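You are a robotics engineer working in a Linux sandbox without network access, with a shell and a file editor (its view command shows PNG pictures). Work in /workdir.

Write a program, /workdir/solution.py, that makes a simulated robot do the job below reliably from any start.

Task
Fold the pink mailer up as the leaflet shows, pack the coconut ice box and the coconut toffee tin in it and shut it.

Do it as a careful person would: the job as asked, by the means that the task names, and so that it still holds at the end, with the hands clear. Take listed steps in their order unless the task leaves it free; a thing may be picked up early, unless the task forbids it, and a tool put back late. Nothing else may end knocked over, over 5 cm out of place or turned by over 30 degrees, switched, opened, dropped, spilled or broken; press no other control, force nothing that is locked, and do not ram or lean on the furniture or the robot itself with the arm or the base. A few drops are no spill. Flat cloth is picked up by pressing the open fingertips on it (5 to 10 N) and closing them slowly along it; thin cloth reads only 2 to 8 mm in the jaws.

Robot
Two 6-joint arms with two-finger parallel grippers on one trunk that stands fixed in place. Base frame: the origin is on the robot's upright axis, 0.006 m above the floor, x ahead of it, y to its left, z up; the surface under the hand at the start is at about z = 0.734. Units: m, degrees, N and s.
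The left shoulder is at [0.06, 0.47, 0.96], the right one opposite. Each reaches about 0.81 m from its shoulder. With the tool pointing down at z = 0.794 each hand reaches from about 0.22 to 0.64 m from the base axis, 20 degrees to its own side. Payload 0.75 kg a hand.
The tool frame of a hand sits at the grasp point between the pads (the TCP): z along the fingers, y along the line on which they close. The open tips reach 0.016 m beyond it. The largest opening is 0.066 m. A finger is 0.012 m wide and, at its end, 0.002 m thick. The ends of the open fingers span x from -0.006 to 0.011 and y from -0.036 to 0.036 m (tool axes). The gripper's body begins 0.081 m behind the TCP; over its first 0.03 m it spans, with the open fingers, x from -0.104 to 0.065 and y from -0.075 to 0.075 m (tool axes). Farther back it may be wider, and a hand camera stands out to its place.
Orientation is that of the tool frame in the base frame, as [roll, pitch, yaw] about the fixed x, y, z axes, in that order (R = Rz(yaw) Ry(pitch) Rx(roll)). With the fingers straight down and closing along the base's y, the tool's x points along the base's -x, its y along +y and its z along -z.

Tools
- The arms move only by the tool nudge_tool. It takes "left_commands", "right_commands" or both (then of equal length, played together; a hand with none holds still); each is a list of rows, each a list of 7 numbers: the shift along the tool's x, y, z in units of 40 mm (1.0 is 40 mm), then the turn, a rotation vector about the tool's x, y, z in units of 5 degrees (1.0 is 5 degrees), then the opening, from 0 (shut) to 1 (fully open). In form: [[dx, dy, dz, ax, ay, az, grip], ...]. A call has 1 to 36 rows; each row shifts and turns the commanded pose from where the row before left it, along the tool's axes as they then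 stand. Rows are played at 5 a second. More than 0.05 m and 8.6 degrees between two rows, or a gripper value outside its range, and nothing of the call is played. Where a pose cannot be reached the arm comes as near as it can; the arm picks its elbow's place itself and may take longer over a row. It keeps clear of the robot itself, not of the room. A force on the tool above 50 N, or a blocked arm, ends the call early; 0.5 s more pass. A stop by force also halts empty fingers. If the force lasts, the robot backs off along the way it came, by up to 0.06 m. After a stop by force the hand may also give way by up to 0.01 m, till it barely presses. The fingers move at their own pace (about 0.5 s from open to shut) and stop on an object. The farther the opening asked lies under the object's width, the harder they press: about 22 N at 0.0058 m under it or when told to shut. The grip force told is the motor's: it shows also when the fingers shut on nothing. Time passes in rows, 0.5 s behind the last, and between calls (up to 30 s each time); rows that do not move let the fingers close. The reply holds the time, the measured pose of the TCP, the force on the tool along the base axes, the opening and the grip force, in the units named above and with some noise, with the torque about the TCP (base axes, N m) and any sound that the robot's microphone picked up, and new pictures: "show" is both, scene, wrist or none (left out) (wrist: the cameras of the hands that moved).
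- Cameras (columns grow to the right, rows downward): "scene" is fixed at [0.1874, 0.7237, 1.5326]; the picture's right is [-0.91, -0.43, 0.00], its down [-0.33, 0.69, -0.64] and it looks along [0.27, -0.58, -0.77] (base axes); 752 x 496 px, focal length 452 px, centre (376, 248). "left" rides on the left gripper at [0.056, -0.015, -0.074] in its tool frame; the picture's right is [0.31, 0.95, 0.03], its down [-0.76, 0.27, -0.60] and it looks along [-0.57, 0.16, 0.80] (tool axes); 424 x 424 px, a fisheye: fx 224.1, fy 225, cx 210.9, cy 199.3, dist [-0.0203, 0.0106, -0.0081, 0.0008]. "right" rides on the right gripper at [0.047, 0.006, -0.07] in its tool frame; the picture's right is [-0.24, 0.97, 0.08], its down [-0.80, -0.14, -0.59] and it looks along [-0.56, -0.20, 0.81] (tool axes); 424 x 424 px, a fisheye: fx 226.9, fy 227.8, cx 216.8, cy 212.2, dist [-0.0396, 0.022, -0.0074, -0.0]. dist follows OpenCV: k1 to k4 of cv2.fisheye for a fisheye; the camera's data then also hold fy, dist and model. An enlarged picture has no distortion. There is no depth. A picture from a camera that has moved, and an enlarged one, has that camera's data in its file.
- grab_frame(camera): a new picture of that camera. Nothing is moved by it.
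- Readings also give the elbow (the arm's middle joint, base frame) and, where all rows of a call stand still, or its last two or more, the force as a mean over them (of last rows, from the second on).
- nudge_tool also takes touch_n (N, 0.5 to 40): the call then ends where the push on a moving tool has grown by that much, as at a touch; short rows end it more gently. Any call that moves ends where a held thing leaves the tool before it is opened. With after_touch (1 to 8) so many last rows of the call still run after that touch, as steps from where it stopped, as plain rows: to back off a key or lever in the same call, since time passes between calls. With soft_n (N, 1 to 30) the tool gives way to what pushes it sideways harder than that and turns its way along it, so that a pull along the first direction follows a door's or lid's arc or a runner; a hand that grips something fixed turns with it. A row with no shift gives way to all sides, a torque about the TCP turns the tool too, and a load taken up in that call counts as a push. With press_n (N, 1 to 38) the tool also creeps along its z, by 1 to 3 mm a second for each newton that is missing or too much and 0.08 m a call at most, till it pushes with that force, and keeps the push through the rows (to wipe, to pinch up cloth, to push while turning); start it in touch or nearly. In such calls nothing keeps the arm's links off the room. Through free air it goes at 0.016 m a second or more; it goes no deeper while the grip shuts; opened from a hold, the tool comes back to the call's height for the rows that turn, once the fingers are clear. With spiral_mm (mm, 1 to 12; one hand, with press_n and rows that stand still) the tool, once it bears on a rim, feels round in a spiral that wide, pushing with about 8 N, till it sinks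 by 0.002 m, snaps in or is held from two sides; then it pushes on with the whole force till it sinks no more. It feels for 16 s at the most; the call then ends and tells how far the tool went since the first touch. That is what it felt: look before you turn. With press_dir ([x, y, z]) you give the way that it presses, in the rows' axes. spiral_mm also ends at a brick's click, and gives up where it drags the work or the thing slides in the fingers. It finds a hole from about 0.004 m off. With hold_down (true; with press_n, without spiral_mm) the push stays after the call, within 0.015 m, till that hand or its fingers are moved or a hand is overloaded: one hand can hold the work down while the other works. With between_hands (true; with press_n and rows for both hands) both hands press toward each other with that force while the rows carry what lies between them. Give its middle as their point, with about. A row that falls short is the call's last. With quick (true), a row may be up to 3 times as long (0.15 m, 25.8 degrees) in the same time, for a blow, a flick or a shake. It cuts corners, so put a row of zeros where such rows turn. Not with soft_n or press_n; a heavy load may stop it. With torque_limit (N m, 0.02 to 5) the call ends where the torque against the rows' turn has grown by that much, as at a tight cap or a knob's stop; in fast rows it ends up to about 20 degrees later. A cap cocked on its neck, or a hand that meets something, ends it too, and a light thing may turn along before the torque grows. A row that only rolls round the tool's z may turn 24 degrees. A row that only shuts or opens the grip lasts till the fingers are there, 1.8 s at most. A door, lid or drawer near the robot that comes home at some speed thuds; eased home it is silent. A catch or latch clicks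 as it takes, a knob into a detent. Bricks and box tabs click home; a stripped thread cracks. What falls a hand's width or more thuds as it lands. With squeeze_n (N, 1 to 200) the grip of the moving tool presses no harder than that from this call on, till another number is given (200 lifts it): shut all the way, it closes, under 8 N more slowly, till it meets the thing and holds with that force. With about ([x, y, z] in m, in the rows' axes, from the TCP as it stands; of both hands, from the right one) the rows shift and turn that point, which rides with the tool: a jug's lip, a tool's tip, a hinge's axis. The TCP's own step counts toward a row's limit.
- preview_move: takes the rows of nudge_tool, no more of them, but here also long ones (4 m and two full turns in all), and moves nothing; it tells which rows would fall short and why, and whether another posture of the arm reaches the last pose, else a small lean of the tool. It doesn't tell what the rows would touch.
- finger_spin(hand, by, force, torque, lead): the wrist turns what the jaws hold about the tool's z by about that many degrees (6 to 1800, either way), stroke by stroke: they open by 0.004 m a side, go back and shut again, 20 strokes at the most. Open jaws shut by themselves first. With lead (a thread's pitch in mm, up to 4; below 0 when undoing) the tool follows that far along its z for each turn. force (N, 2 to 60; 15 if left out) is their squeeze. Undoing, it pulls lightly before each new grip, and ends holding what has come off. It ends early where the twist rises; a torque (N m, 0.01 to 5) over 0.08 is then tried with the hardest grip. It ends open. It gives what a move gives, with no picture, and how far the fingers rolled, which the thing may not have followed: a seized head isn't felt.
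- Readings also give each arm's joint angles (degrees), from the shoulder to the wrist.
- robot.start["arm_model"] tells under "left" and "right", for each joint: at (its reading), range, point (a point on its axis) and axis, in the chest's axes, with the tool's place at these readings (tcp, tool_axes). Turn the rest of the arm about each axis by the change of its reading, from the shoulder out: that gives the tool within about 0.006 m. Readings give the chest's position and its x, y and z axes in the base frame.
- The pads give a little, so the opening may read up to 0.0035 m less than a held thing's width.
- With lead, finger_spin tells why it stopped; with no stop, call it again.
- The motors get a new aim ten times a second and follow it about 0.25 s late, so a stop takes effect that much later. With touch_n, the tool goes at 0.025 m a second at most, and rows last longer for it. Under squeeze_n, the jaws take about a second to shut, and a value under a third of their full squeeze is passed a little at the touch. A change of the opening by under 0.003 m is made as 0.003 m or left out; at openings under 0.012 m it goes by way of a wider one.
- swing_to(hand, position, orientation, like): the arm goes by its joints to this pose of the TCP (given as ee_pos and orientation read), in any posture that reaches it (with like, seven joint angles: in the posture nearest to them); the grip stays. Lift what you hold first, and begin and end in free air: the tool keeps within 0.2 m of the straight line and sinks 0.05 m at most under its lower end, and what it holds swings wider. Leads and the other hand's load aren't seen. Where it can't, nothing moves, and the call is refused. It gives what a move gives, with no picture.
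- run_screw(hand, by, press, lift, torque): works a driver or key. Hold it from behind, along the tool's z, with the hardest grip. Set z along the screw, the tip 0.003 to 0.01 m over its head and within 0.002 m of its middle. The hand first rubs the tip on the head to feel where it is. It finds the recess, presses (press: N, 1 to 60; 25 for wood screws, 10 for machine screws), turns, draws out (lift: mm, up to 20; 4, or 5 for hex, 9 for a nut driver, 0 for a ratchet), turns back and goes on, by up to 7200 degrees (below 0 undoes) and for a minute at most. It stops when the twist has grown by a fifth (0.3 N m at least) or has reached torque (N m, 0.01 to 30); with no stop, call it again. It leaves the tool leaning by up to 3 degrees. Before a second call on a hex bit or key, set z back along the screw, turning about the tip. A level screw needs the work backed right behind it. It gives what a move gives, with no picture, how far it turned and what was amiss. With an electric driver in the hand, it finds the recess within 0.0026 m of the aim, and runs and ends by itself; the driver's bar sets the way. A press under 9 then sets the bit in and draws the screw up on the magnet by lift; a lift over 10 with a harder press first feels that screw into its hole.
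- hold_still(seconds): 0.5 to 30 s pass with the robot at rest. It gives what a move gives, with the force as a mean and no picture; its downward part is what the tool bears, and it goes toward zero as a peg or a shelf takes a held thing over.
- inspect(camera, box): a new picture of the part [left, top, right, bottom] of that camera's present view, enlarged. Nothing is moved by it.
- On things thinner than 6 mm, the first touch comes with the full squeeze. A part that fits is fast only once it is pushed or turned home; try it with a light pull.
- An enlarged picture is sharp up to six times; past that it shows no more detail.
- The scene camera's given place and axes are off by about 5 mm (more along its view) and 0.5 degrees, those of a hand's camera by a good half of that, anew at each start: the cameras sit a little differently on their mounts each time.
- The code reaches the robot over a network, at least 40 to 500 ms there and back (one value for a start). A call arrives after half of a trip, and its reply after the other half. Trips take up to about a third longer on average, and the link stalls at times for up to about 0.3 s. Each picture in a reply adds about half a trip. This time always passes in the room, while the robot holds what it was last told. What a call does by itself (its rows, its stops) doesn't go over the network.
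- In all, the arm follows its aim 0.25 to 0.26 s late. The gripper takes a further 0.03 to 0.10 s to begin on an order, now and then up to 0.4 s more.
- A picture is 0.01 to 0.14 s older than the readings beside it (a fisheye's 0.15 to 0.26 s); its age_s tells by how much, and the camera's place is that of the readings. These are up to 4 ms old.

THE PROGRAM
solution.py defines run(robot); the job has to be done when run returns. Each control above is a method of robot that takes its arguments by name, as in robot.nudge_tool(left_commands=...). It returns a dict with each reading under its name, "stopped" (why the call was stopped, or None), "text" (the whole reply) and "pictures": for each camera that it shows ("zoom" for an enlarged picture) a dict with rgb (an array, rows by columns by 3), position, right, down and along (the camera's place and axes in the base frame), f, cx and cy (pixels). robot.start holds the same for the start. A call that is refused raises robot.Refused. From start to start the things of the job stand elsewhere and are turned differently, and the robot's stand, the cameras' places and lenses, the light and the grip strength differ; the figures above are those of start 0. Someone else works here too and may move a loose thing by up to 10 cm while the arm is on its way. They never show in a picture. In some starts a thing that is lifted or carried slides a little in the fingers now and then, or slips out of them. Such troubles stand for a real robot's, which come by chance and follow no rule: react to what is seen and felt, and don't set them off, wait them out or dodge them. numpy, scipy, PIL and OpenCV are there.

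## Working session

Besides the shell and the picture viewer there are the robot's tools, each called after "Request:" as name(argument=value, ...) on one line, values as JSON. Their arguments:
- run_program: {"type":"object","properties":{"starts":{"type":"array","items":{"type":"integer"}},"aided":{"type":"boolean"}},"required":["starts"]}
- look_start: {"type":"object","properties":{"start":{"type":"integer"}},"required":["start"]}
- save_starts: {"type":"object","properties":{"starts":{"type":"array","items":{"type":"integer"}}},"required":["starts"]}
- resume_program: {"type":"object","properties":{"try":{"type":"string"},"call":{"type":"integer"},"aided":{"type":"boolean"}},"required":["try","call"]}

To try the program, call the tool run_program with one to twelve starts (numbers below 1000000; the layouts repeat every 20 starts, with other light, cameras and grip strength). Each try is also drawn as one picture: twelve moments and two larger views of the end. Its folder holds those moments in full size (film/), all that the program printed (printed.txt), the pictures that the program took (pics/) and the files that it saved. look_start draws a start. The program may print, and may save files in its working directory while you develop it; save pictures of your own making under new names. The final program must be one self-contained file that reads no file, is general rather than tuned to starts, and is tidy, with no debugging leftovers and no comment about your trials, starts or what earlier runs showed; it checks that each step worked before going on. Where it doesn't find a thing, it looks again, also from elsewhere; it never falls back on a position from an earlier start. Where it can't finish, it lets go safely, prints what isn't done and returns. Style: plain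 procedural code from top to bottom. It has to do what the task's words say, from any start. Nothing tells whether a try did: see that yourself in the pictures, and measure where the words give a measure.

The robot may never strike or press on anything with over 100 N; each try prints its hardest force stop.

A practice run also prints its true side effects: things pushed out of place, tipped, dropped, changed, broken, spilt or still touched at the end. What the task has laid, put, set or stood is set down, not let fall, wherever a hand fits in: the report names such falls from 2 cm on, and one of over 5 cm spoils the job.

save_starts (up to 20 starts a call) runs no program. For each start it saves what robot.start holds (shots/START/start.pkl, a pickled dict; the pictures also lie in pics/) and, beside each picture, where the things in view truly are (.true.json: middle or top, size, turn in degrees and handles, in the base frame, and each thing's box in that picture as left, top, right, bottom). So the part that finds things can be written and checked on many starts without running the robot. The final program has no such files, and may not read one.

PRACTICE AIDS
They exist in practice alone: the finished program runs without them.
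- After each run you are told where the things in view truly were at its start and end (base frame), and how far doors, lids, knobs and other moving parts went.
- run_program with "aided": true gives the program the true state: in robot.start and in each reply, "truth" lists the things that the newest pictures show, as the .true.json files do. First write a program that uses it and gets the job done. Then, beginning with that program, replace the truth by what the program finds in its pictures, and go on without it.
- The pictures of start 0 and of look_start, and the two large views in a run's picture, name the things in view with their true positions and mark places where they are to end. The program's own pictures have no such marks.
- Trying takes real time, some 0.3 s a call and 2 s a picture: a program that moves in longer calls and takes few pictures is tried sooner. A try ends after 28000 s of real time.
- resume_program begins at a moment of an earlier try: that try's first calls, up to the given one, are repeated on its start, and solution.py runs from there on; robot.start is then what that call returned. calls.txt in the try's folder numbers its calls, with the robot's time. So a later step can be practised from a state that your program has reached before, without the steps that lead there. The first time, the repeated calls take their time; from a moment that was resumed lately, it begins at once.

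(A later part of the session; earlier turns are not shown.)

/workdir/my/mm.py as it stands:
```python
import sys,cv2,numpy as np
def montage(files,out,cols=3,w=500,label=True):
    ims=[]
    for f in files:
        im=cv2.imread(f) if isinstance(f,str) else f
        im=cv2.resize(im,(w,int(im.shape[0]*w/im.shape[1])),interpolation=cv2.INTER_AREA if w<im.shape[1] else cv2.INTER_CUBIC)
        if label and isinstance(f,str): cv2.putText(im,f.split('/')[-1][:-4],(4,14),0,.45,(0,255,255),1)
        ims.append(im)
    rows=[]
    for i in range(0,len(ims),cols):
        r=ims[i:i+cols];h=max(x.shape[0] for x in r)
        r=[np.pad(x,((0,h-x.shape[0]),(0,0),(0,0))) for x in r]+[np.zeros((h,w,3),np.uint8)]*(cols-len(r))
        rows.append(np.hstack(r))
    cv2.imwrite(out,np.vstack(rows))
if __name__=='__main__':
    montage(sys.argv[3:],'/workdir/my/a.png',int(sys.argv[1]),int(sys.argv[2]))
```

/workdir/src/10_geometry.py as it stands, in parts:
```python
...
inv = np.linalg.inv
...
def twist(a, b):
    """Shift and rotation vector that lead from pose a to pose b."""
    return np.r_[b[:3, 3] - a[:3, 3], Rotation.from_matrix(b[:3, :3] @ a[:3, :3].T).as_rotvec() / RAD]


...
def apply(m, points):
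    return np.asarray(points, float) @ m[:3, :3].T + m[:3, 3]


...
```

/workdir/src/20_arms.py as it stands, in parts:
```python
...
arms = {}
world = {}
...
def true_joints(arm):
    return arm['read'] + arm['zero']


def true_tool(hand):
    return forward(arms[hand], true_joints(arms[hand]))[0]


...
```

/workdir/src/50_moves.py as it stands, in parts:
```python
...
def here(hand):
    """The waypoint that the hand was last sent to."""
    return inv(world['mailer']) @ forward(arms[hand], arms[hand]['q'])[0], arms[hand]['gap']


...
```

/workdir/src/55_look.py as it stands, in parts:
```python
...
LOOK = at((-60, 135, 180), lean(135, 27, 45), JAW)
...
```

```bash
cd /workdir && grep -E "STEP|TROUBLE|CAL|cal |GLANCE|FIND" runs/043_start26/log.txt | cut -c1-170; K=1 ./T 26 0 999 043 | grep LOOK | cut -c1-150
```

```text
STEP 0 at 2 find the mailer
  cal 8 [ 0.8  0.3 -0.3  1.  -2.9  1.8] [ 2.7  0.1  1.5  0.2 -0.  -0.1]
  cal 9 [ 0.6  0.7 -0.4 -4.9  0.9 -1.1] [ 1.  -0.1  2.9 -0.   0.1  0. ]
CAL [ 6.7 -8.3 -0.9  0.   0.  -1.1] 1.05
STEP 1 at 58 find the tray
FIND 61 tray [510.1 -78.4 757.6] in mailer [ 135.4 -311.2] turn -40 w 150.3 q 0.84
FIND 64 tray [510.3 -77.6 757.6] in mailer [ 135.6 -310.4] turn -40 w 149.3 q 1.00
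STEP 2 at 66 stand the back wall up
STEP 3 at 125 make room for the front wall
STEP 4 at 140 stand the front wall up
STEP 5 at 172 fold the left front ear in
STEP 6 at 208 fold the left back ear in
STEP 7 at 225 fold the right front ear in
STEP 8 at 251 fold the right back ear in
STEP 9 at 269 straighten the back wall
STEP 10 at 281 fold the right walls
GLANCE 301 before [-1.6 -4.  -1.9] after [0.8 2.5 0.2] moved [2.4 6.5 2.1]
TROUBLE 335 RuntimeError('the right tabs did not click home') ['lock_side', 'check']
STEP 10 at 346 fold the right walls
TROUBLE 404 RuntimeError('the right tabs did not click home') ['lock_side', 'check']
STEP 10 at 415 fold the right walls
TROUBLE 477 RuntimeError('the right tabs did not click home') ['lock_side', 'check']
STEP 10 at 488 fold the right walls
STEP 11 at 512 press the right walls home
STEP 12 at 520 fold the left walls
GLANCE 545 before [-2.6  5.1  2.1] after [-0.5 -1.6  1.2] moved [ 2.1 -6.7 -0.9]
TROUBLE 566 RuntimeError('an arm was stopped on its way') ['lock_side', 'roll_side', 'move', 'play']
STEP 12 at 577 fold the left walls
TROUBLE 648 RuntimeError('the left tabs did not click home') ['lock_side', 'check']
STEP 12 at 659 fold the left walls
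TROUBLE 675 RuntimeError('an arm was stopped on its way') ['lock_side', 'roll_side', 'move', 'play']
STEP 12 at 686 fold the left walls
TROUBLE 701 RuntimeError('an arm was stopped on its way') ['lock_side', 'roll_side', 'move', 'play']
LOOK 69 [392.3 240.8 -3.2] moved [0.6 1.2 -0.1] off [0.6 1.2 -0.1] 251 0.99 LBE=0 back=-0
LOOK 72 [392.4 240.5 -3.2] moved [0.1 -0.3 0.] off [0.7 0.9 -0.1] 252 0.99 back=0
LOOK 85 [350.4 173.9 -2.6] moved [0.4 -0.1 0.4] off [1. 0.4 0.5] 244 0.99 back=0
LOOK 92 [350.5 174. -2.6] moved [0. 0.1 0.1] off [1. 0.6 0.5] 250 0.99 LBE=1 back=0
LOOK 101 [350.4 173.8 -2.6] moved [-0. -0.2 -0.] off [1. 0.3 0.5] 249 0.99 LBE=1 back=0
LOOK 110 [351. 173.6 -2.8] moved [0.6 -0.2 -0.1] off [1.6 0.1 0.4] 247 0.99 LBE=45 back=1
LOOK 125 [351.1 173.7 -2.8] moved [0. 0.1 -0.1] off [1.6 0.2 0.3] 219 0.99 LBE=0 back=88
LOOK 130 [350.7 173.5 -2.9] moved [-0.3 -0.2 -0.1] off [1.3 0.1 0.2] 220 0.99 LBE=-1 back=88
LOOK 140 [403.2 176.8 -14.2] moved [-1.8 -3.2 2.8] off [0.7 0.4 -0.1] 226 0.99 LBE=-4 back=88
LOOK 143 [403.4 176.6 -14.2] moved [0.2 -0.3 -0.] off [0.9 0.1 -0.1] 217 0.97 front=2 LFE=0 back=87
LOOK 150 [403.5 176.5 -14.2] moved [0.1 -0.1 -0.] off [1. 0.1 -0.1] 217 0.98 front=2 LFE=0 back=87
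LOOK 159 [403.5 176.5 -14.1] moved [0. 0. 0.1] off [1. 0.1 -0.] 212 0.98 front=1 LFE=45 back=87
LOOK 172 [406.4 176.9 -15.5] moved [2.9 0.4 -1.4] off [0.9 0.5 -0.4] 205 0.93 front=72 LFE=-3 back=87
LOOK 175 [407.4 176.4 -15.2] moved [1. -0.6 0.3] off [1.9 -0. -0.1] 208 1.0 back=87
LOOK 187 [374.4 204.5 1.1] moved [2.4 -1.5 -0.9] off [1.4 0.5 0.2] 201 0.95 back=86
LOOK 194 [374.3 204.2 1.1] moved [-0.1 -0.3 -0.1] off [1.2 0.2 0.2] 202 0.95 back=86
LOOK 208 [374.6 204.2 1.1] moved [0.3 0. -0.] off [1.5 0.2 0.2] 187 0.93 LFE=92 back=86
LOOK 211 [374.4 204.1 1.] moved [-0.2 -0.1 -0.] off [1.3 0.1 0.1] 188 0.93 back=85
LOOK 225 [374.8 204.2 1.2] moved [0.4 0.1 0.1] off [1.7 0.2 0.3] 216 0.96 LBE=93 back=73
LOOK 228 [374.5 204.2 1.2] moved [-0.3 -0.1 -0.] off [1.4 0.2 0.3] 213 0.96 back=73
LOOK 237 [363.4 206.4 4.2] moved [1.4 0.4 0.2] off [0.3 0.2 0.3] 224 0.91 back=72 RFE=-20
LOOK 251 [365.7 210.1 6.3] moved [2.3 3.7 2.1] off [0.6 1. 0.5] 205 0.89 back=73 RFE=92
LOOK 255 [361. 206.1 4.6] moved [-1. 0.1 0.6] off [0.9 -0.2 0.7] 212 0.91 back=73 RBE=-19
LOOK 269 [359.7 204.6 3.6] moved [-1.3 -1.5 -1.] off [0.6 0.3 0.7] 217 0.95 back=67 RBE=91
LOOK 281 [359.1 204.2 3.] moved [-0.6 -0.3 -0.6] off [1. 0.9 0.1] 193 0.92 back=89
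LOOK 284 [359.2 204.5 2.9] moved [0.2 0.2 -0.1] off [1.2 1.2 0.] 186 0.91 RI=2 back=89 RO=1 RT=-2
LOOK 350 [376.9 94.7 5.] moved [1.1 -3.8 -0.1] off [1.9 -0.3 0.1] 195 0.97 back=84
LOOK 357 [377.8 95.4 5.3] moved [0.9 0.8 0.3] off [1.8 1.5 0.4] 146 0.88 RI=62 back=83 RO=51 RT=37
LOOK 419 [380.4 92.2 5.] moved [2.6 -3.2 -0.3] off [1.5 0.4 0.1] 192 0.94 back=83
LOOK 426 [381.5 93. 5.3] moved [1.2 0.8 0.3] off [1.6 1.2 0.4] 149 0.88 RI=64 back=83 RO=53 RT=47
LOOK 492 [385.7 92.3 6.5] moved [4.2 -0.7 1.2] off [1.8 0.5 0.6] 184 0.88 back=84
LOOK 499 [386.9 93.5 7.4] moved [1.2 1.3 0.9] off [1.9 0.8 0.5] 150 0.87 RI=58 back=83 RO=67 RT=43
LOOK 512 [387.7 95.1 8.2] moved [0.8 1.6 0.8] off [1.7 1.4 0.3] 139 0.89 RI=95 back=87 RO=89 RT=85
LOOK 520 [387.6 94.5 7.9] moved [-0.1 -0.6 -0.3] off [1.7 1.8 1.] 140 0.92 back=88 RO=88
LOOK 524 [387.5 94.3 7.9] moved [-0.1 -0.2 -0.] off [1.6 1.6 1.] 155 0.98 back=88
LOOK 530 [387.1 93.4 7.4] moved [-0.4 -0.9 -0.5] off [1.2 -0.4 0.5] 196 0.95 LT=-0 LO=1 LI=2 back=88
LOOK 581 [374.4 96.9 3.] moved [-1.1 3.6 0.9] off [1.4 0.9 1.1] 148 0.97 back=87
LOOK 588 [375.2 95.9 2.] moved [0.8 -1. -0.9] off [1.2 -0.1 -0.9] 137 0.93 LT=57 LO=51 LI=58 back=88
LOOK 663 [374.4 97.6 2.9] moved [-0.8 1.7 0.9] off [1.4 0.6 1.] 148 0.97 back=90
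LOOK 670 [374.4 96.5 1.6] moved [-0. -1.1 -1.4] off [1.4 -0.5 -0.3] 137 0.94 LT=43 LO=51 LI=59 back=90
LOOK 690 [376.7 101.2 2.3] moved [2.3 4.6 0.7] off [1.6 1.2 0.4] 146 0.96 back=90
LOOK 696 [376.8 99.6 1.3] moved [0.1 -1.6 -1.] off [1.7 -0.4 -0.6] 140 0.95 LT=35 LO=49 LI=54 back=90
```

View /workdir/runs/043_start23/film.png

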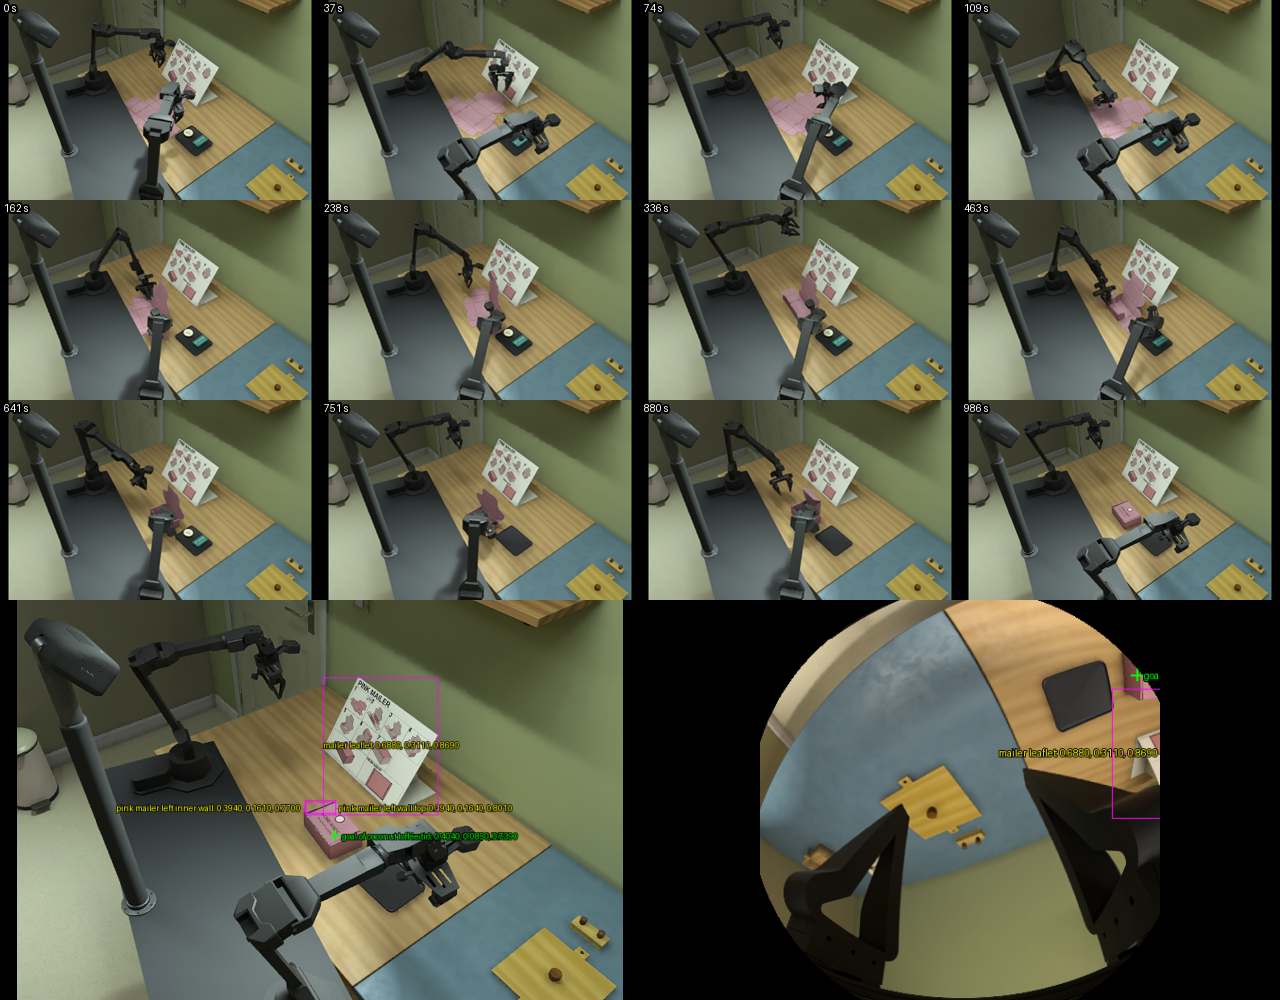

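```bash
cd /workdir && ./T 26 281 335 043; echo; ./T 26 499 512 043; echo;  ./T 26 530 566 043
```

```text
  T281  back=89
STEP 10 at 281 fold the right walls
288 raise_side l [-56 50 78] e[0 0 -1] F[5 -3 -4] w2.2
  T289 @353,216,4 tilt13 front=82 LO=4
290 raise_side r [0 -208 45] e[0 -1 1] F[-3 -4 1] w0.0
292 raise_side l [-56 38 45] e[-1 0 0] F[-4 3 2] w2.2
292 raise_side r [0 -186 59] e[0 -1 -1] F[-4 -5 0] w0.0
  T293 @353,212,4 front=89 LO=1 RO=29 RT=10 RI=9
294 raise_side r [0 -86 114] e[1 0 0] F[-3 -5 0] w0.0
  T295  RO=85 RT=7 RI=6
296 carry l [-48 -75 45] e[0 2 -2] F[-3 5 2] w2.2
296 carry r [8 -199 114] e[1 1 0] F[5 5 -1] w0.0
  T298 @371,104,6 back=86
GLANCE 301 before [-1.6 -4. -1.9] after [0.8 2.5 0.2] moved [2.4 6.5 2.1]
302 bend_side r [2 -58 61] e[1 1 5] F[2 1 3] w66.0
  T303  RO=90 RT=69 RI=13
304 roll_side r [-2 -71 17] e[10 2 16] F[-6 -10 9] w37.0
  T305  lid=-3 RT=98 RI=36 RW=3
306 roll_side r [0 -82 14] e[9 4 18] F[6 4 7] w18.9
  T307  RFE=90 RBE=89 RI=63
308 roll_side r [-2 -71 17] e[11 1 15] F[-6 -10 9] w36.9
  T309  RT=89 RI=50
310 roll_side r [0 -82 14] e[10 4 18] F[7 5 6] w18.1
  T311  lid=1 RT=93 RI=70 RW=-0
312 roll_side r [-2 -71 17] e[10 1 16] F[-5 -10 9] w38.2
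  T313  RO=87 RT=83 RI=54
314 roll_side r [0 -82 14] e[9 4 18] F[10 9 3] w18.3
  T315  RT=93 RI=69
316 roll_side r [-2 -71 17] e[10 1 16] F[-4 -8 9] w38.1
  T317  RT=82 RI=55
318 roll_side r [0 -82 14] e[9 3 18] F[4 4 7] w17.9
  T319  RT=92 RI=71
320 roll_side r [-2 -71 17] e[10 0 15] F[-3 -9 8] w36.2
  T321  RT=82 RI=57
322 roll_side r [0 -82 14] e[9 3 17] F[6 9 3] w18.0
  T323  RT=92 RI=72
324 roll_side r [-2 -71 17] e[11 1 16] F[-4 -9 9] w38.9
  T325  RT=81 RI=56
326 roll_side r [0 -82 14] e[10 3 17] F[7 5 6] w17.8
  T327  RT=90 RI=74
328 roll_side r [-2 -71 17] e[11 0 16] F[-4 -9 9] w37.8
  T329  RT=79 RI=59
330 roll_side r [0 -82 14] e[10 3 18] F[6 5 4] w17.6
  T331  RT=91 RI=73
332 roll_side r [-2 -71 17] e[12 1 16] F[-4 -8 10] w38.1
  T333  back=83 RT=80 RI=57
334 roll_side r [-25 -74 94] e[2 1 1] F[1 1 -2] w35.1
  T335  RO=52 RT=57 RI=43
TROUBLE 335 RuntimeError('the right tabs did not click home') ['lock_side', 'check']

501 regain_side r [2 -58 52] e[0 0 0] F[-5 -5 1] w65.8
503 roll_side r [-2 -71 16] e[2 0 2] F[-4 -9 3] w38.4
  T504 @382,101,8
! 505 ['heard: click, click']
505 roll_side r [0 -82 13] e[4 1 6] F[4 5 0] w13.6
  T506 @383,103,9
507 roll_side r [-25 -74 93] e[1 0 0] F[1 -1 -4] w34.9
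  T508  back=88
510 go_and_open r [-60 -135 180] e[1 0 0] F[4 4 -1] w65.9
STEP 11 at 512 press the right walls home

532 raise_side r [-56 -50 78] e[0 1 -2] F[5 4 -4] w2.4
  T533 @383,95,8 tilt11
534 raise_side l [0 208 45] e[-1 2 -1] F[-3 2 2] w0.0
536 raise_side r [-56 -38 45] e[1 1 2] F[-4 -5 3] w2.7
536 raise_side l [0 186 59] e[-1 1 -1] F[0 2 -5] w0.0
  T537 @388,98,6 tilt5 LO=27 LT=10 LI=9
538 raise_side l [0 86 114] e[-1 2 -1] F[-3 3 0] w0.0
  T539  LO=84 LT=7 LI=6
540 carry l [-6 94 114] e[1 -1 0] F[5 -3 -2] w0.0
540 carry r [-72 -25 45] e[3 -1 1] F[4 3 -2] w2.5
  T542 @373,103,2 tilt2
GLANCE 545 before [-2.6 5.1 2.1] after [-0.5 -1.6 1.2] moved [2.1 -6.7 -0.9]
546 bend_side l [2 58 61] e[0 -1 3] F[1 0 4] w66.0
  T547 @371,103,2 LO=89 LT=77 LI=12
! 548 ['stopped in row 15 (left hand): the held thing left the tool; the commanded pose is now the measured one']
549 roll_side l [-2 71 16] e[3 2 4] F[0 6 7] w39.0
  T550  LT=99 LI=56
551 roll_side l [0 82 13] e[2 -5 8] F[-1 0 4] w25.9
  T552  LT=79 LI=88
553 roll_side l [-2 71 16] e[1 2 2] F[-3 7 5] w37.6
  T554  LFE=91 LBE=91 LT=86 LI=73
555 roll_side l [0 82 13] e[0 -2 6] F[-4 6 5] w19.4
  T556 @373,101,2 LT=69 LI=111
557 roll_side l [-2 71 16] e[0 1 1] F[-2 6 2] w37.8
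559 roll_side l [0 82 13] e[1 0 4] F[-2 3 3] w14.7
561 roll_side l [0 82 13] e[1 -1 4] F[0 -1 0] w20.4
  T562  LI=105
563 roll_side l [0 82 13] e[1 1 4] F[-3 6 3] w13.9
  T564  LI=111
! 565 ["left hand out of reach, approached as far as the arm can: row 1 (row 1: the arm can't take that pose from this posture; short by 0.0 m and 4.0 degrees)"]
566 roll_side l [0 82 16] e[0 0 0] F[-1 2 0] w17.3
TROUBLE 566 RuntimeError('an arm was stopped on its way') ['lock_side', 'roll_side', 'move', 'play']
```

```bash
cd /workdir && grep -E "STEP 1[0-6]|GLANCE|cal |CAL" runs/043_start23/log.txt; ./T 23 0 999 043 | awk '/fold the right walls/,/set the mailer/'
```

```text
  cal 8 [-0.   0.1 -0.2  0.7  0.1 -0. ] [ 0.6  1.4 -0.2 -0.   0.1  0. ]
  cal 9 [ 0.3  0.2  0.1 -1.7  0.3  1.3] [-1.5  0.8 -2.   0.1 -0.1  0. ]
CAL [-1.  -2.7 -0.6  0.   0.  -0.4] 0.74
STEP 10 at 269 fold the right walls
GLANCE 287 before [-2.5 -2.8 -1.6] after [ 0.4  2.9 -0.4] moved [2.9 5.8 1.3]
STEP 11 at 308 press the right walls home
STEP 12 at 316 fold the left walls
STEP 13 at 355 press the left walls home
STEP 14 at 363 set the mailer ready for packing
STEP 15 at 367 pack the coconut ice box
STEP 16 at 417 pack the coconut toffee tin
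STEP 10 at 269 fold the right walls
274 raise_side l [-56 50 78] e[-1 1 -1] F[2 -3 -4] w2.4
  T275 @385,169,5 tilt13 front=81 back=84 LO=4
276 raise_side r [0 -208 45] e[-1 -2 1] F[-5 -4 1] w0.0
278 raise_side l [-56 38 45] e[1 1 0] F[-4 3 2] w2.4
278 raise_side r [0 -186 59] e[1 -2 -2] F[-5 -7 1] w0.0
  T279 @388,166,5 front=90 LO=1 RO=27 RT=9 RI=8
280 raise_side r [0 -86 114] e[1 -2 -1] F[-6 -9 -1] w0.0
  T281  RO=82
282 carry l [-66 -60 45] e[1 1 0] F[-2 4 2] w2.4
282 carry r [-14 -186 114] e[2 0 0] F[5 5 -1] w0.0
  T284 @389,66,5 RT=5 RI=5
GLANCE 287 before [-2.5 -2.8 -1.6] after [0.4 2.9 -0.4] moved [2.9 5.8 1.3]
288 bend_side r [2 -58 61] e[1 2 2] F[1 0 2] w66.1
  T289  RO=90 RT=75 RI=13
! 290 ['stopped in row 15 (right hand): the held thing left the tool; the commanded pose is now the measured one']
291 roll_side r [-2 -71 16] e[4 0 6] F[-3 -9 6] w37.1
  T292  RT=94 RI=62
293 roll_side r [0 -82 13] e[5 1 11] F[2 2 4] w13.6
  T294 @391,69,6 RFE=90 RT=69 RI=111
295 roll_side r [0 -82 13] e[5 2 11] F[3 5 -1] w20.3
  T296  RI=104
297 roll_side r [0 -82 13] e[6 1 11] F[1 -2 2] w12.9
  T298  RI=112
299 roll_side r [0 -82 21] e[-2 0 -3] F[4 7 1] w8.4
  T300 @389,66,5 RT=66
! 301 ['heard: click, click']
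301 roll_side r [0 -82 16] e[3 -3 5] F[-10 -20 9] w20.6
  T302 @394,68,5 tilt2 RT=80 RI=100
303 roll_side r [-25 -74 93] e[0 0 0] F[-1 0 -2] w35.3
  T304 @389,66,4 back=88
306 go_and_open r [-60 -135 180] e[0 0 1] F[4 5 -1] w66.1
STEP 11 at 308 press the right walls home
309 seat_side r [0 -78 77] e[0 0 -1] F[-4 -7 1] w0.0
310 seat_side r [0 -78 67] e[0 1 2] F[1 1 2] w0.0
311 seat_side r [-12 -94 31] e[11 16 35] F[5 10 23] w0.0
312 seat_side r [-30 -178 127] e[1 0 1] F[3 5 -1] w0.0
314 go_and_open r [-60 -135 180] e[0 1 1] F[3 4 0] w66.1
  T316  RT=90 RI=90
STEP 12 at 316 fold the left walls
317 release_front_wall l [-56 143 123] e[1 2 1] F[3 -2 -2] w66.1
  T320 @378,67,3
322 grip_front_wall r [-56 -56 75] e[0 0 0] F[-3 -4 1] w49.7
323 grip_front_wall r [-56 -38 45] e[-1 1 -1] F[-3 -5 1] w2.4
328 raise_side r [-56 -50 78] e[1 0 -1] F[4 6 -3] w2.4
  T329 @380,61,2 tilt11
330 raise_side l [0 208 45] e[0 1 0] F[-3 1 2] w0.0
332 raise_side r [-56 -38 45] e[1 -1 0] F[-4 -6 3] w2.4
332 raise_side l [0 186 59] e[-1 1 0] F[0 2 -4] w0.0
  T333 @380,64,3 LO=28 LT=9 LI=8
334 raise_side l [0 86 114] e[0 2 -1] F[-3 4 0] w0.0
  T335  LO=83
336 bend_side l [2 58 61] e[0 -1 2] F[1 -1 3] w66.1
  T337 @381,63,1 LO=87 LT=79 LI=12
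338 roll_side l [-2 71 16] e[0 -1 4] F[-3 5 7] w36.7
  T339  LFE=90 LT=98 LI=60
340 roll_side l [0 82 13] e[0 -4 8] F[-1 1 6] w13.3
  T341  LO=90 LT=70 LI=110
342 roll_side l [0 82 13] e[0 -4 8] F[0 1 0] w19.9
344 roll_side l [0 82 13] e[0 -3 8] F[-2 4 3] w12.9
346 roll_side l [0 82 21] e[-2 -2 0] F[1 -7 0] w8.4
  T347 @379,66,3
! 348 ['heard: click, click']
348 roll_side l [0 82 16] e[1 2 4] F[-6 15 9] w19.9
  T349 @383,65,3 tilt1 LT=82 LI=98
350 roll_side l [-25 74 93] e[0 0 -1] F[0 1 -2] w35.3
  T351 @380,66,3
353 go_and_open l [-60 135 180] e[1 0 0] F[1 0 1] w66.1
STEP 13 at 355 press the left walls home
356 seat_side l [0 78 77] e[0 -1 1] F[-2 3 1] w0.0
357 seat_side l [0 78 67] e[1 0 1] F[0 -1 3] w0.0
358 seat_side l [-9 92 43] e[10 -14 24] F[4 -7 19] w0.0
359 seat_side l [-30 178 127] e[0 0 -1] F[2 -3 -2] w0.0
361 go_and_open l [-60 135 180] e[0 0 0] F[1 0 0] w65.8
  T363  LT=87 LI=92
STEP 14 at 363 set the mailer ready for packing
```

```bash
cd /workdir && ./P 043_start26 303 309 2 700
```

```text
[303, 305, 307, 309]
```

View /workdir/my/a.png

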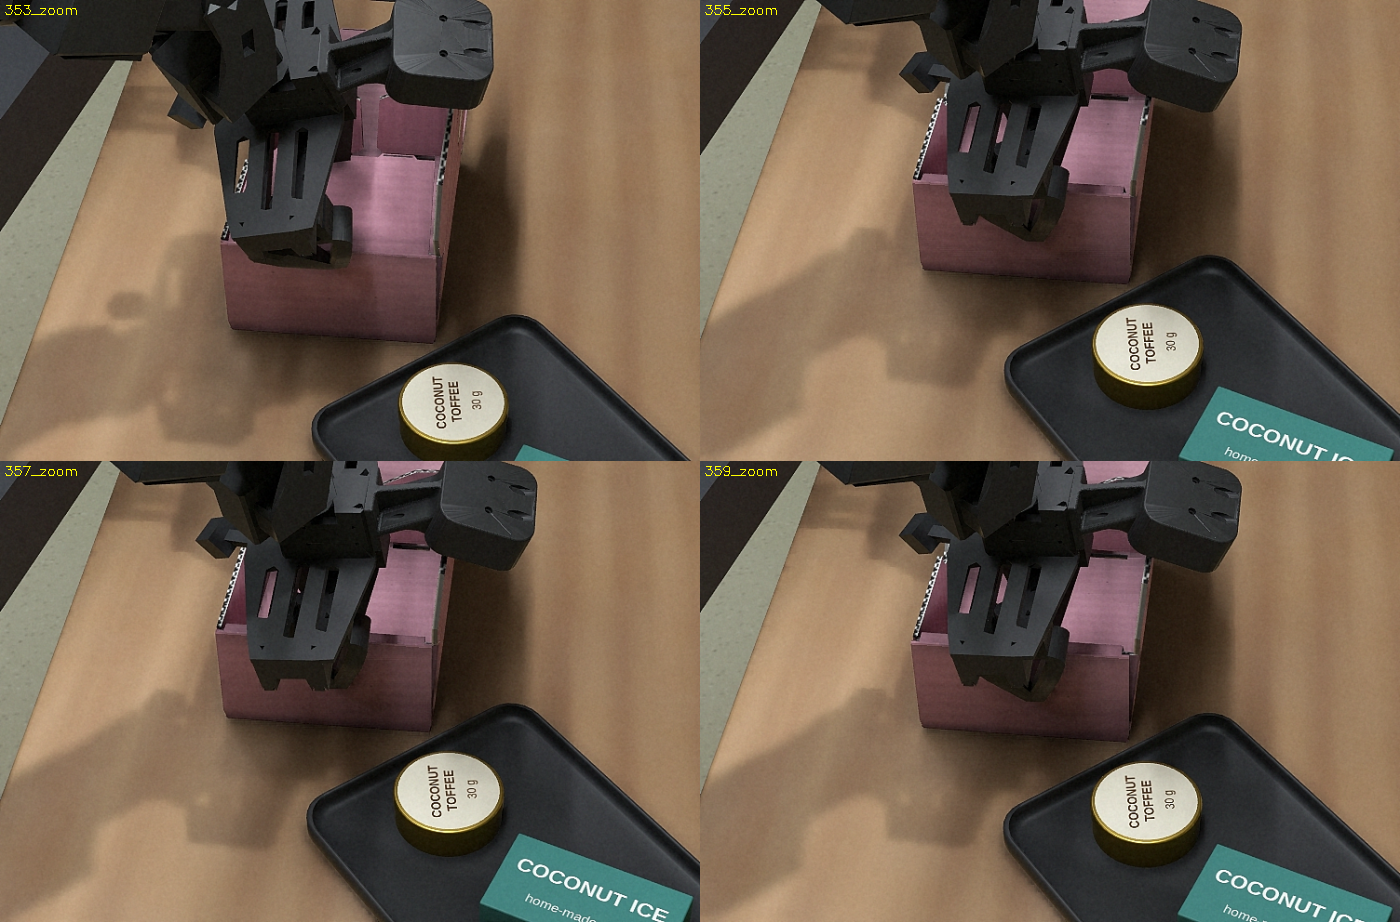

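```bash
cd /workdir && cat my/env.py | head -30; cat my/clear.py; cat > my/ori.py <<'E'
import sys,pickle,glob;sys.path.insert(0,'/workdir/my')
from env import *
def ori(run,n,h):
    d=glob.glob(f'/workdir/runs/{run}')[0]
    a,w,sc,tr,M=pickle.load(open(f'{d}/st/{n}.pkl','rb'));arms.update(a);world.update(w)
    P=here(h)[0];X=inv(world['mailer'])@true_tool(h)
    print(n,'rot err',twist(P,X)[3:],'dq',true_joints(arms[h])-arms[h]['q'],'q',arms[h]['q'].round(),'cam',apply(X,(-110,0,-100)))
if __name__=='__main__':
    for n in sys.argv[3:]: ori(sys.argv[1],int(n),sys.argv[2])
E
python3 my/ori.py 043_start26 right 302 304 306 308 503 505; python3 my/ori.py 043_start26 left 546 549 551 559 563;  python3 my/ori.py 043_start23 right 288 291 293
```

```text
import glob,sys,json
for _f in sorted(glob.glob('/workdir/src/[0-9]*.py'))+['/workdir/src/dev.py']: exec(compile(open(_f).read(),_f,'exec'))
sys.path.insert(0,'/workdir/my');from mm import montage
def load_start(i):
    s=pickle.load(open(f'/workdir/shots/{i}/start.pkl','rb'));T={}
    for c in ['scene','left','right']:
        for t in json.load(open(f'/workdir/shots/{i}/pics/000_{c}.true.json'))['things']: T[t['name']]=t
    return s,T
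def load_pic(f):
    p=json.load(open(f[:-4]+'.json'));p['rgb']=cv2.imread(f)[:,:,::-1].copy();return p
def hp(pattern='*',who=None):
    for f in sorted(glob.glob(f'/workdir/runs/{pattern}/hp/*.pkl')):
        d=pickle.load(open(f,'rb'));d['name']=f.split('/')[-3].replace('start','')+'/'+f[-7:-4]
        if who is None or who in d['who']: yield d
from scipy.spatial import ConvexHull
import itertools
def hand_parts(hand,gap):
    def box(x,y,s): return [(a,b,16-c) for a in x for b in y for c in s]
    P={}
    for f in (1,-1):
        g=gap/2
        P['f%+d'%f]=[(3+k*w,f*(g+t),16-s) for s,w,T in ((0,3,2),(8,7,6),(45,19,22),(66,21,30),(97,21,42)) for k in (1,-1) for t in (0,T)]
    P['body']=box((-22,22),(-75,75),(97,122))+box((-40,30),(-30,30),(97,127))
    P['motor']=box((-27,27),(-27,27),(127,240))
    P['cam']=box((-110,-62),(-22,22),(112,150))+box((-40,),(-15,15),(125,150))
    y=-15 if hand=='left' else 6
    P['eye']=box((35,66),(y-12,y+12),(80,105))
    return {k:np.array(v,float) for k,v in P.items()}
_H={}
def hulls(hand,gap):
    k=(hand,round(gap))
    if k not in _H: _H[k]={n:ConvexHull(p).equations for n,p in hand_parts(*k).items()}
    return _H[k]
def _grid():
    G={}
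    for n,(_,_,_,o) in PANELS.items():
        o=np.array(o);pts=[a+(b-a)*t for a,b in zip(o,np.roll(o,-1,0)) for t in np.linspace(0,1,int(norm(b-a)/3)+2)]
        pts+=[(u,v) for u in np.arange(o[:,0].min(),o[:,0].max(),4) for v in np.arange(o[:,1].min(),o[:,1].max(),4) if cv2.pointPolygonTest(np.float32(o),(u,v),False)>0]
        G[n]=np.c_[np.array(pts),np.full(len(pts),1.5)]
    return G
GRID=_grid()
def clearance(hand,wp,folds,below=10):
    """list of (part,panel,mm) closer than below"""
    T=inv(wp[0]);PP=panel_poses(folds);out=[]
    for n,g in GRID.items():
        p=apply(T@PP[n],g)
        for k,e in hulls(hand,wp[1]).items():
            d=(p@e[:,:3].T+e[:,3]).max(1).min()-1.5
            if d<below: out.append(f'{k}/{short(n)}:{d:.0f}')
    for k,p in hand_parts(hand,wp[1]).items():
        d=apply(wp[0],p)[:,2].min()
        if d<below: out.append(f'{k}/table:{d:.0f}')
    return ' '.join(out)
def between(wl,wr):
    best=(1e9,)
    for k,p in hand_parts('left',wl[1]).items():
        p=np.array([a+(b-a)*t for a,b in itertools.combinations(p,2) for t in (0,.25,.5,.75,1)]);p=apply(inv(wr[0])@wl[0],p)
        for j,e in hulls('right',wr[1]).items(): best=min(best,(round((p@e[:,:3].T+e[:,3]).max(1).min()),k,j))
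    return best
def draw(img,pic,cam,tool,hand,gap,col=(0,255,0)):
    for k,p in hand_parts(hand,gap).items():
        px=project(pic,apply(inv(cam)@tool,p));cv2.polylines(img,[cv2.convexHull(np.int32(px))],True,col,1)
def view(items,folds,az=200,el=25,size=330,scale=.75,centre=(0,0,90)):
    img=np.full((size,size,3),255,np.uint8);d=np.array([cos(az)*cos(el),sin(az)*cos(el),sin(el)]);r=np.array([-sin(az),cos(az),0]);u=np.cross(d,r)
    pr=lambda p:np.int32(np.c_[(p-centre)@r,-(p-centre)@u]*scale+size/2)
    L=[]
    for n,P in panel_poses(folds).items():
        p=apply(P,np.c_[PANELS[n][3],np.full(len(PANELS[n][3]),1.5)]);s=.6+.4*abs(P[:3,2]@d);L.append(((p@d).mean(),pr(p),(170*s,160*s,250*s)))
    for h,wp in items:
        for k,p in hand_parts(h,wp[1]).items():
            p=apply(wp[0],p);L.append(((p@d).mean(),cv2.convexHull(pr(p))[:,0],(120,170,120) if h=='left' else (190,150,110)))
    for _,px,c in sorted(L,key=lambda x:x[0]):
        o=img.copy();cv2.fillPoly(o,[px],c);img=cv2.addWeighted(o,.75,img,.25,0);cv2.polylines(img,[px],True,(0,0,0),1)
    return img
BOX={k:90 for k in PANELS if k not in('floor','lid','tuck','left wing','right wing')}
def minclear(hand,wp,folds,skip=()):
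    c=[(int(x.split(':')[1]),x) for x in clearance(hand,wp,folds,40).split() if not any(s in x for s in skip)]
    return min(c) if c else (40,'')
def state(run,n):
    a,w,*_=pickle.load(open(glob.glob(f'/workdir/runs/{run}*')[0]+f'/st/{n}.pkl','rb'));arms.update(a);world.update(w)
302 rot err [ 0.6 -0.2  0. ] dq [-0.  -0.4  0.1  0.3  0.2 -0.2] q [  57.   43.   73. -176.  -40. -135.] cam [ 86.8 -96.1 198.5]
304 rot err [ 1.3 -1.2 -1.4] dq [-0.5 -1.1 -0.9 -0.3 -0.2  1. ] q [  56.   54.   59. -176.  -57. -132.] cam [109.9 -95.3 156.4]
306 rot err [ 1.3 -1.6 -0.1] dq [-0.3 -1.4 -0.8 -0.4 -0.1  0. ] q [  55.   52.   63. -176.  -54. -133.] cam [ 108.7 -102.3  157. ]
308 rot err [ 1.2 -1.2 -1.2] dq [-0.6 -1.1 -0.7 -0.4 -0.1  0.7] q [  56.   54.   59. -176.  -57. -132.] cam [110.6 -96.1 155.8]
503 rot err [ 0.2 -0.1 -0.2] dq [-0.1 -0.2 -0.  -0.   0.   0. ] q [ 65.  61.  48. -30.  69.  71.] cam [ 51.3 -50.3 170.2]
505 rot err [-0.1 -0.3  1.3] dq [-0.2 -0.3 -0.4 -0.2 -0.1 -1.6] q [ 65.  59.  53. -30.  67.  72.] cam [ 54.6 -57.3 170.6]
546 rot err [-0.4 -0.2  0.1] dq [ 0.  -0.3 -0.   0.1 -0.1  0. ] q [ 46.  20. 117.  -6.  20.  51.] cam [ 75.5  89.9 204.2]
549 rot err [ 0.3 -0.4  0.3] dq [-0.3 -0.3 -0.2 -0.2  0.6 -0.1] q [ 58.  33. 105. -40.  46.  92.] cam [ 52.3  50.6 172. ]
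551 rot err [-0.7 -0.6 -0.7] dq [ 0.2 -1.  -0.2 -0.1 -0.  -0.5] q [ 57.  33. 107. -42.  44.  93.] cam [ 51.5  56.2 173.5]
559 rot err [ 0.7  0.3 -1.4] dq [-0.1 -0.5 -0.1  0.3  0.4 -2.2] q [ 57.  33. 107. -42.  44.  93.] cam [ 52.8  56.6 168.2]
563 rot err [ 1.1  0.4 -2.3] dq [-0.1 -0.5  0.   0.1  0.3 -3. ] q [ 57.  33. 107. -42.  44.  93.] cam [ 52.8  55.4 167.6]
288 rot err [ 0.4  0.  -0. ] dq [-0.1  0.  -0.4  0.5  0.1 -0.4] q [56. 41. 80. -6. 36. 53.] cam [ 76.8 -89.5 203.3]
291 rot err [ 0.3 -0.8 -0. ] dq [-0.2 -0.6  0.1 -0.6 -0.1  0.1] q [ 64.  57.  59. -31.  64.  77.] cam [ 52.5 -50.3 175. ]
293 rot err [ 0.5 -1.   0.2] dq [-0.2 -1.  -0.  -0.6  0.1 -0.2] q [ 64.  55.  63. -32.  62.  77.] cam [ 54.2 -59.8 177.1]
```

```bash
cd /workdir && grep -E "^ *(563|565|566)\b" runs/043_start26/calls.txt | cut -c1-600; grep -E "^ +!" runs/043_start26/log.txt | cut -c1-260; J=1 ./T 26 586 612 043;  J=1 ./T 26 668 702 043
```

```text
563 1099.4 s nudge_tool
565 1102.2 s nudge_tool
566 1103.4 s swing_to
   ! 505 ['heard: click, click']
   ! 548 ['stopped in row 15 (left hand): the held thing left the tool; the commanded pose is now the measured one']
   ! 565 ["left hand out of reach, approached as far as the arm can: row 1 (row 1: the arm can't take that pose from this posture; short by 0.0 m and 4.0 degrees)"]
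   ! 592 ['stopped in row 12 (left hand): the held thing left the tool; the commanded pose is now the measured one']
   ! 674 ['stopped in row 12 (left hand): the force on the tool passed its limit at 50 N (the readings are from after the stop); the commanded pose is now the measured one']
   ! 700 ['stopped in row 12 (left hand): the force on the tool passed its limit at 50 N (the readings are from after the stop); the commanded pose is now the measured one']
586 go_and_open l [-60 135 180] e[0 0 -1] F[0 0 1] w65.5 [44 -14 133 -4 37 3]
590 regain_side l [2 58 52] e[0 2 0] F[-3 6 2] w65.7 [45 20 118 -6 21 48]
  T591  LFE=94 LBE=94 LO=80 LT=45 LI=66
! 592 ['stopped in row 12 (left hand): the held thing left the tool; the commanded pose is now the measured one']
593 roll_side l [-2 71 16] e[2 0 2] F[0 2 2] w37.7 [56 33 106 -42 49 90]
  T594  LO=90 LT=48 LI=110
595 roll_side l [0 82 13] e[1 -1 4] F[-1 1 1] w12.9 [56 32 108 -43 47 90]
  T596 @371,103,3 LFE=90 LBE=90 LT=58 LI=122
597 roll_side l [0 82 13] e[1 -1 4] F[1 -3 0] w20.0 [56 32 108 -43 47 91]
  T598  LI=118
599 roll_side l [0 82 13] e[1 -1 4] F[-2 1 -1] w12.9 [56 32 108 -43 47 90]
601 roll_side l [0 82 21] e[0 -2 0] F[1 -4 0] w8.3 [53 27 115 -47 35 93]
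  T602  LI=121
603 roll_side l [0 82 16] e[0 4 4] F[-9 18 10] w20.0 [57 35 102 -41 57 87]
605 roll_side l [0 82 13] e[0 -2 1] F[2 -6 -4] w22.4 [56 32 108 -43 47 91]
  T606  LI=116
607 roll_side l [0 82 13] e[0 -1 1] F[0 0 0] w12.8 [56 32 108 -43 47 90]
  T608  LI=120
609 roll_side l [0 82 21] e[0 -2 1] F[3 -5 0] w8.3 [53 27 115 -46 35 92]
611 roll_side l [0 82 16] e[1 3 5] F[-8 18 13] w19.8 [57 35 102 -41 57 87]
  T612  back=91
668 go_and_open l [-60 135 180] e[0 -1 0] F[0 0 2] w66.0 [44 -14 133 -4 37 3]
672 regain_side l [2 58 52] e[0 2 0] F[-3 6 3] w66.0 [45 20 118 -6 21 48]
  T673  LO=81
! 674 ['stopped in row 12 (left hand): the force on the tool passed its limit at 50 N (the readings are from after the stop); the commanded pose is now the measured one']
675 roll_side l [14 56 60] e[0 0 0] F[-2 2 4] w60.6 [56 27 105 -42 48 95]
TROUBLE 675 RuntimeError('an arm was stopped on its way') ['lock_side', 'roll_side', 'move', 'play']
  T676 @375,101,-1 tilt9 LT=4 LI=117
677 withdraw l [14 56 62] e[-1 0 -2] F[-1 1 -5] w66.0 [56 27 105 -41 48 94]
678 withdraw l [-17 49 119] e[0 0 0] F[0 1 -3] w66.0 [60 19 105 -37 57 91]
679 withdraw l [-17 49 215] e[-1 0 -1] F[0 0 -4] w66.0 [60 11 97 -32 70 81]
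682 withdraw r [-54 -39 54] e[5 -3 11] F[-1 0 -3] w12.4 [56 39 82 34 36 126]
683 withdraw r [-53 -72 111] e[5 -4 11] F[3 4 -2] w12.4 [53 29 88 33 41 126]
684 withdraw r [-53 -72 218] e[8 -4 11] F[1 1 -3] w12.4 [53 23 77 27 57 136]
STEP 12 at 686 fold the left walls
688 go_and_open r [-60 -135 180] e[1 2 1] F[-2 -3 -1] w66.0 [61 14 98 -6 41 23]
  T690 @371,108,3
692 grip_front_wall r [-56 -56 75] e[1 -1 1] F[-2 -4 1] w50.0 [56 36 85 34 36 125]
693 grip_front_wall r [-56 -38 45] e[0 2 1] F[-3 -5 5] w2.4 [57 42 81 35 34 126]
  T696  LI=70
698 regain_side l [2 58 52] e[1 2 1] F[-5 7 4] w66.0 [44 20 118 -4 21 45]
  T699  LT=24 LI=78
! 700 ['stopped in row 12 (left hand): the force on the tool passed its limit at 50 N (the readings are from after the stop); the commanded pose is now the measured one']
701 roll_side l [15 61 54] e[0 0 0] F[1 1 2] w59.2 [54 27 107 -42 45 93]
TROUBLE 701 RuntimeError('an arm was stopped on its way') ['lock_side', 'roll_side', 'move', 'play']
  T702 @377,106,1 tilt7 LO=77 LT=7 LI=113
```

```bash
cd /workdir && ./T 23 363 470 043 | cut -c1-140; ./P 043_start23 430 456 5 300 'zoom|right'
```

```text
  T363  LT=87 LI=92
STEP 14 at 363 set the mailer ready for packing
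364 carry r [-90 -48 45] e[1 0 1] F[4 4 -3] w2.4
365 release_front_wall r [-56 -143 123] e[1 1 1] F[4 3 -1] w66.1
STEP 15 at 367 pack the coconut ice box
  T370 @346,55,5
FIND 370 tray [463.1 -153. 747.9] in mailer [99.8 -214.5] turn -81 w 147.2 q 0.99
FIND 373 ice box [492. -182.5 758.4] in mailer [126. -246.4] turn 9 w 46.2 q 1.00
FIND 376 toffee tin [456.9 -100.1 758.4] in mailer [98.2 -161.3] turn -5 w 57.1 q 1.00
FIND 382 ice box [489.4 -182.8 758.4] in mailer [121.9 -249.] turn 9 w 45.3 q 1.00
383 grip_sweet r [122 -249 34] e[1 -1 2] F[3 1 2] w59.2
384 grip_sweet r [122 -249 12] e[-1 -1 0] F[-5 -3 2] w59.2
385 grip_sweet r [122 -249 12] e[-1 -1 -2] F[-4 -3 2] w44.8
386 grip_sweet r [122 -249 42] e[0 0 0] F[0 0 -3] w44.8
388 move_sweet r [-20 -150 60] e[0 -2 -1] F[-3 -4 1] w44.8
392 move_sweet r [0 18 80] e[0 -3 1] F[-5 -9 -1] w44.8
396 move_sweet r [2 32 31] e[1 -1 0] F[4 9 -3] w44.8
400 set_down r [2 33 17] e[1 0 2] F[-5 -7 4] w44.8
402 set_down r [2 33 17] e[1 0 2] F[2 4 0] w52.8
404 move_sweet r [2 27 42] e[1 0 1] F[5 8 -2] w52.8
406 move_sweet r [-20 12 110] e[0 0 3] F[5 10 -1] w52.8
408 move_sweet r [-40 -88 150] e[2 0 1] F[3 6 -1] w63.3
FIND 417 ice box [347.2 89.4 758.4] in mailer [5.7 35.3] turn 4 w 42.3 q 1.00
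STEP 16 at 417 pack the coconut toffee tin
FIND 420 tray [463.1 -153.1 747.9] in mailer [98.4 -217.] turn -82 w 147.2 q 1.00
FIND 423 toffee tin [456.7 -100. 758.4] in mailer [97. -163.5] turn -5 w 56.9 q 1.00
  T429 @356,54,7 tilt28 lid=-3
FIND 429 toffee tin [456.6 -99.7 758.4] in mailer [97.2 -163.] turn -5 w 59.0 q 1.00
430 grip_sweet r [97 -163 34] e[1 0 1] F[1 2 2] w63.3
431 grip_sweet r [97 -163 12] e[0 0 -1] F[3 2 2] w63.3
432 grip_sweet r [97 -163 12] e[0 0 -1] F[-7 -6 2] w56.7
433 grip_sweet r [97 -163 42] e[-1 -2 0] F[-2 -1 -3] w56.7
435 move_sweet r [-20 -150 60] e[-2 -2 -2] F[-3 -5 0] w56.7
  T436 @356,47,13 lid=1
439 move_sweet r [0 -18 80] e[2 0 1] F[-3 -5 0] w56.0
443 move_sweet r [2 -24 32] e[0 -1 -1] F[-5 -9 0] w56.0
447 set_down r [2 -26 18] e[2 3 12] F[-5 -5 14] w56.0
  T448 @357,49,13
449 set_down r [2 -26 18] e[2 3 14] F[-3 -6 0] w64.0
  T450 @357,52,13
451 move_sweet r [2 -21 43] e[2 3 10] F[-2 -4 -3] w64.0
453 move_sweet r [-20 -12 110] e[-1 0 0] F[-1 -1 -2] w64.0
455 move_sweet r [-40 -112 150] e[2 1 1] F[3 6 0] w64.0
FIND 464 toffee tin [351.2 31.8 758.4] in mailer [-10.1 -16.8] turn -13 w 57.1 q 0.94
STEP 17 at 464 fold the tuck flap
469 grip_front_wall l [-56 56 75] e[0 1 2] F[-1 2 2] w49.7
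470 grip_front_wall l [-56 38 45] e[1 0 1] F[-1 2 0] w2.4
[436, 438, 440, 442, 444, 446, 448, 450, 452, 454, 456]
```

View /workdir/my/a.png

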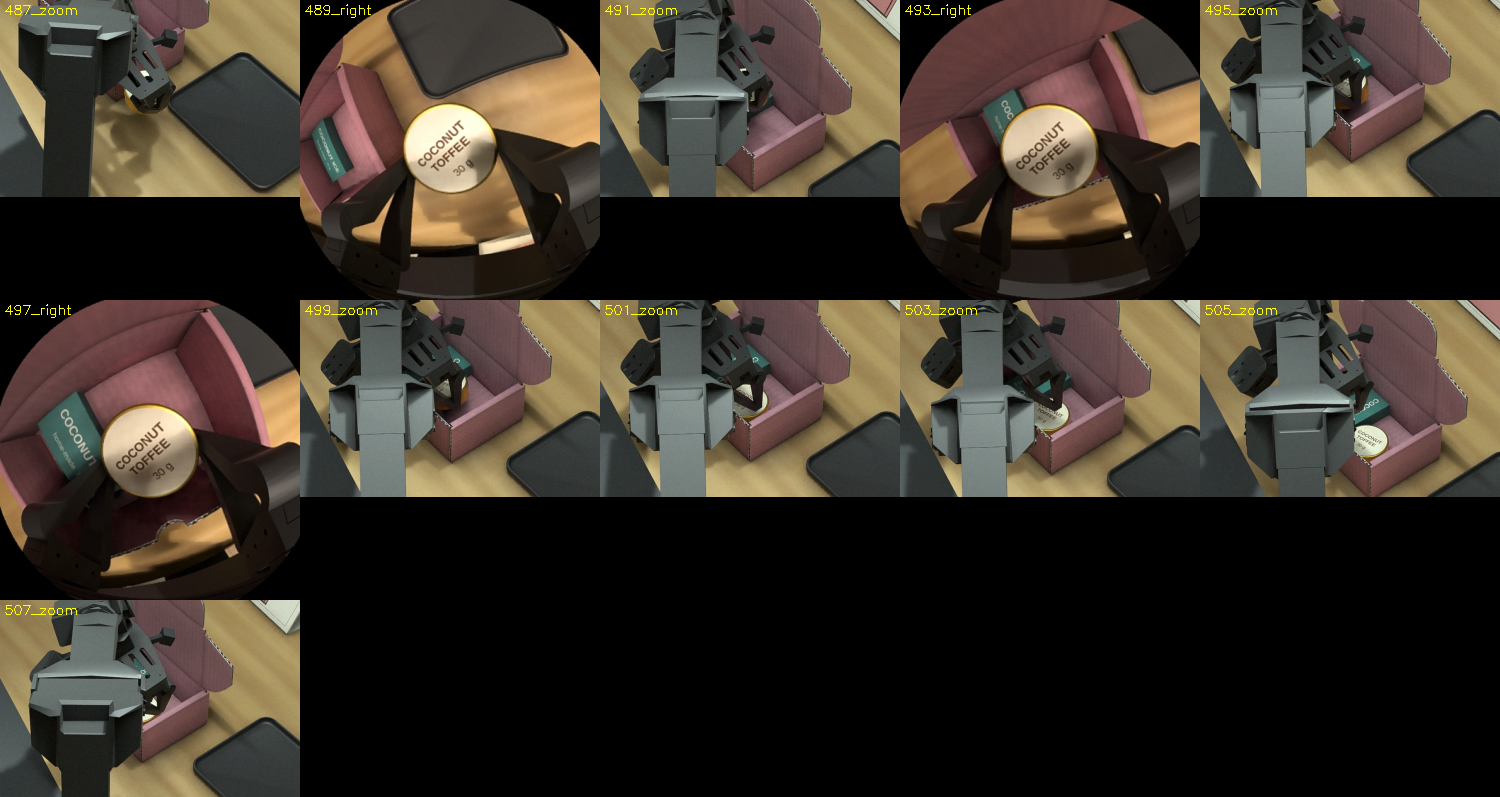

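```bash
cd /workdir
ls my/*.png | head -30; ls runs | head -20; ls runs/002*/pics | head -20
```

```text
my/a.png
my/b.png
my/c.png
my/m0.png
my/m12.png
my/m16.png
my/m4.png
my/m8.png
002_start6
003_start18
004_start18
005_start18
005_start19
006_start18
007_start18
008_start18
009_start18
010_start18
011_start18
012_start18
013_start18
014_start18
015_start18
016_start18
017_start18
018_start18
019_start13
019_start16
000_left.json
000_left.png
000_right.json
000_right.png
000_scene.json
000_scene.png
001_zoom.json
001_zoom.png
002_zoom.json
002_zoom.png
003_zoom.json
003_zoom.png
004_zoom.json
004_zoom.png
005_zoom.json
005_zoom.png
006_zoom.json
006_zoom.png
007_zoom.json
007_zoom.png
```

```bash
cd /workdir && python3 my/mm.py 3 500 runs/002*/pics/00[1-3]_zoom.png
```

```text
(no output)
```

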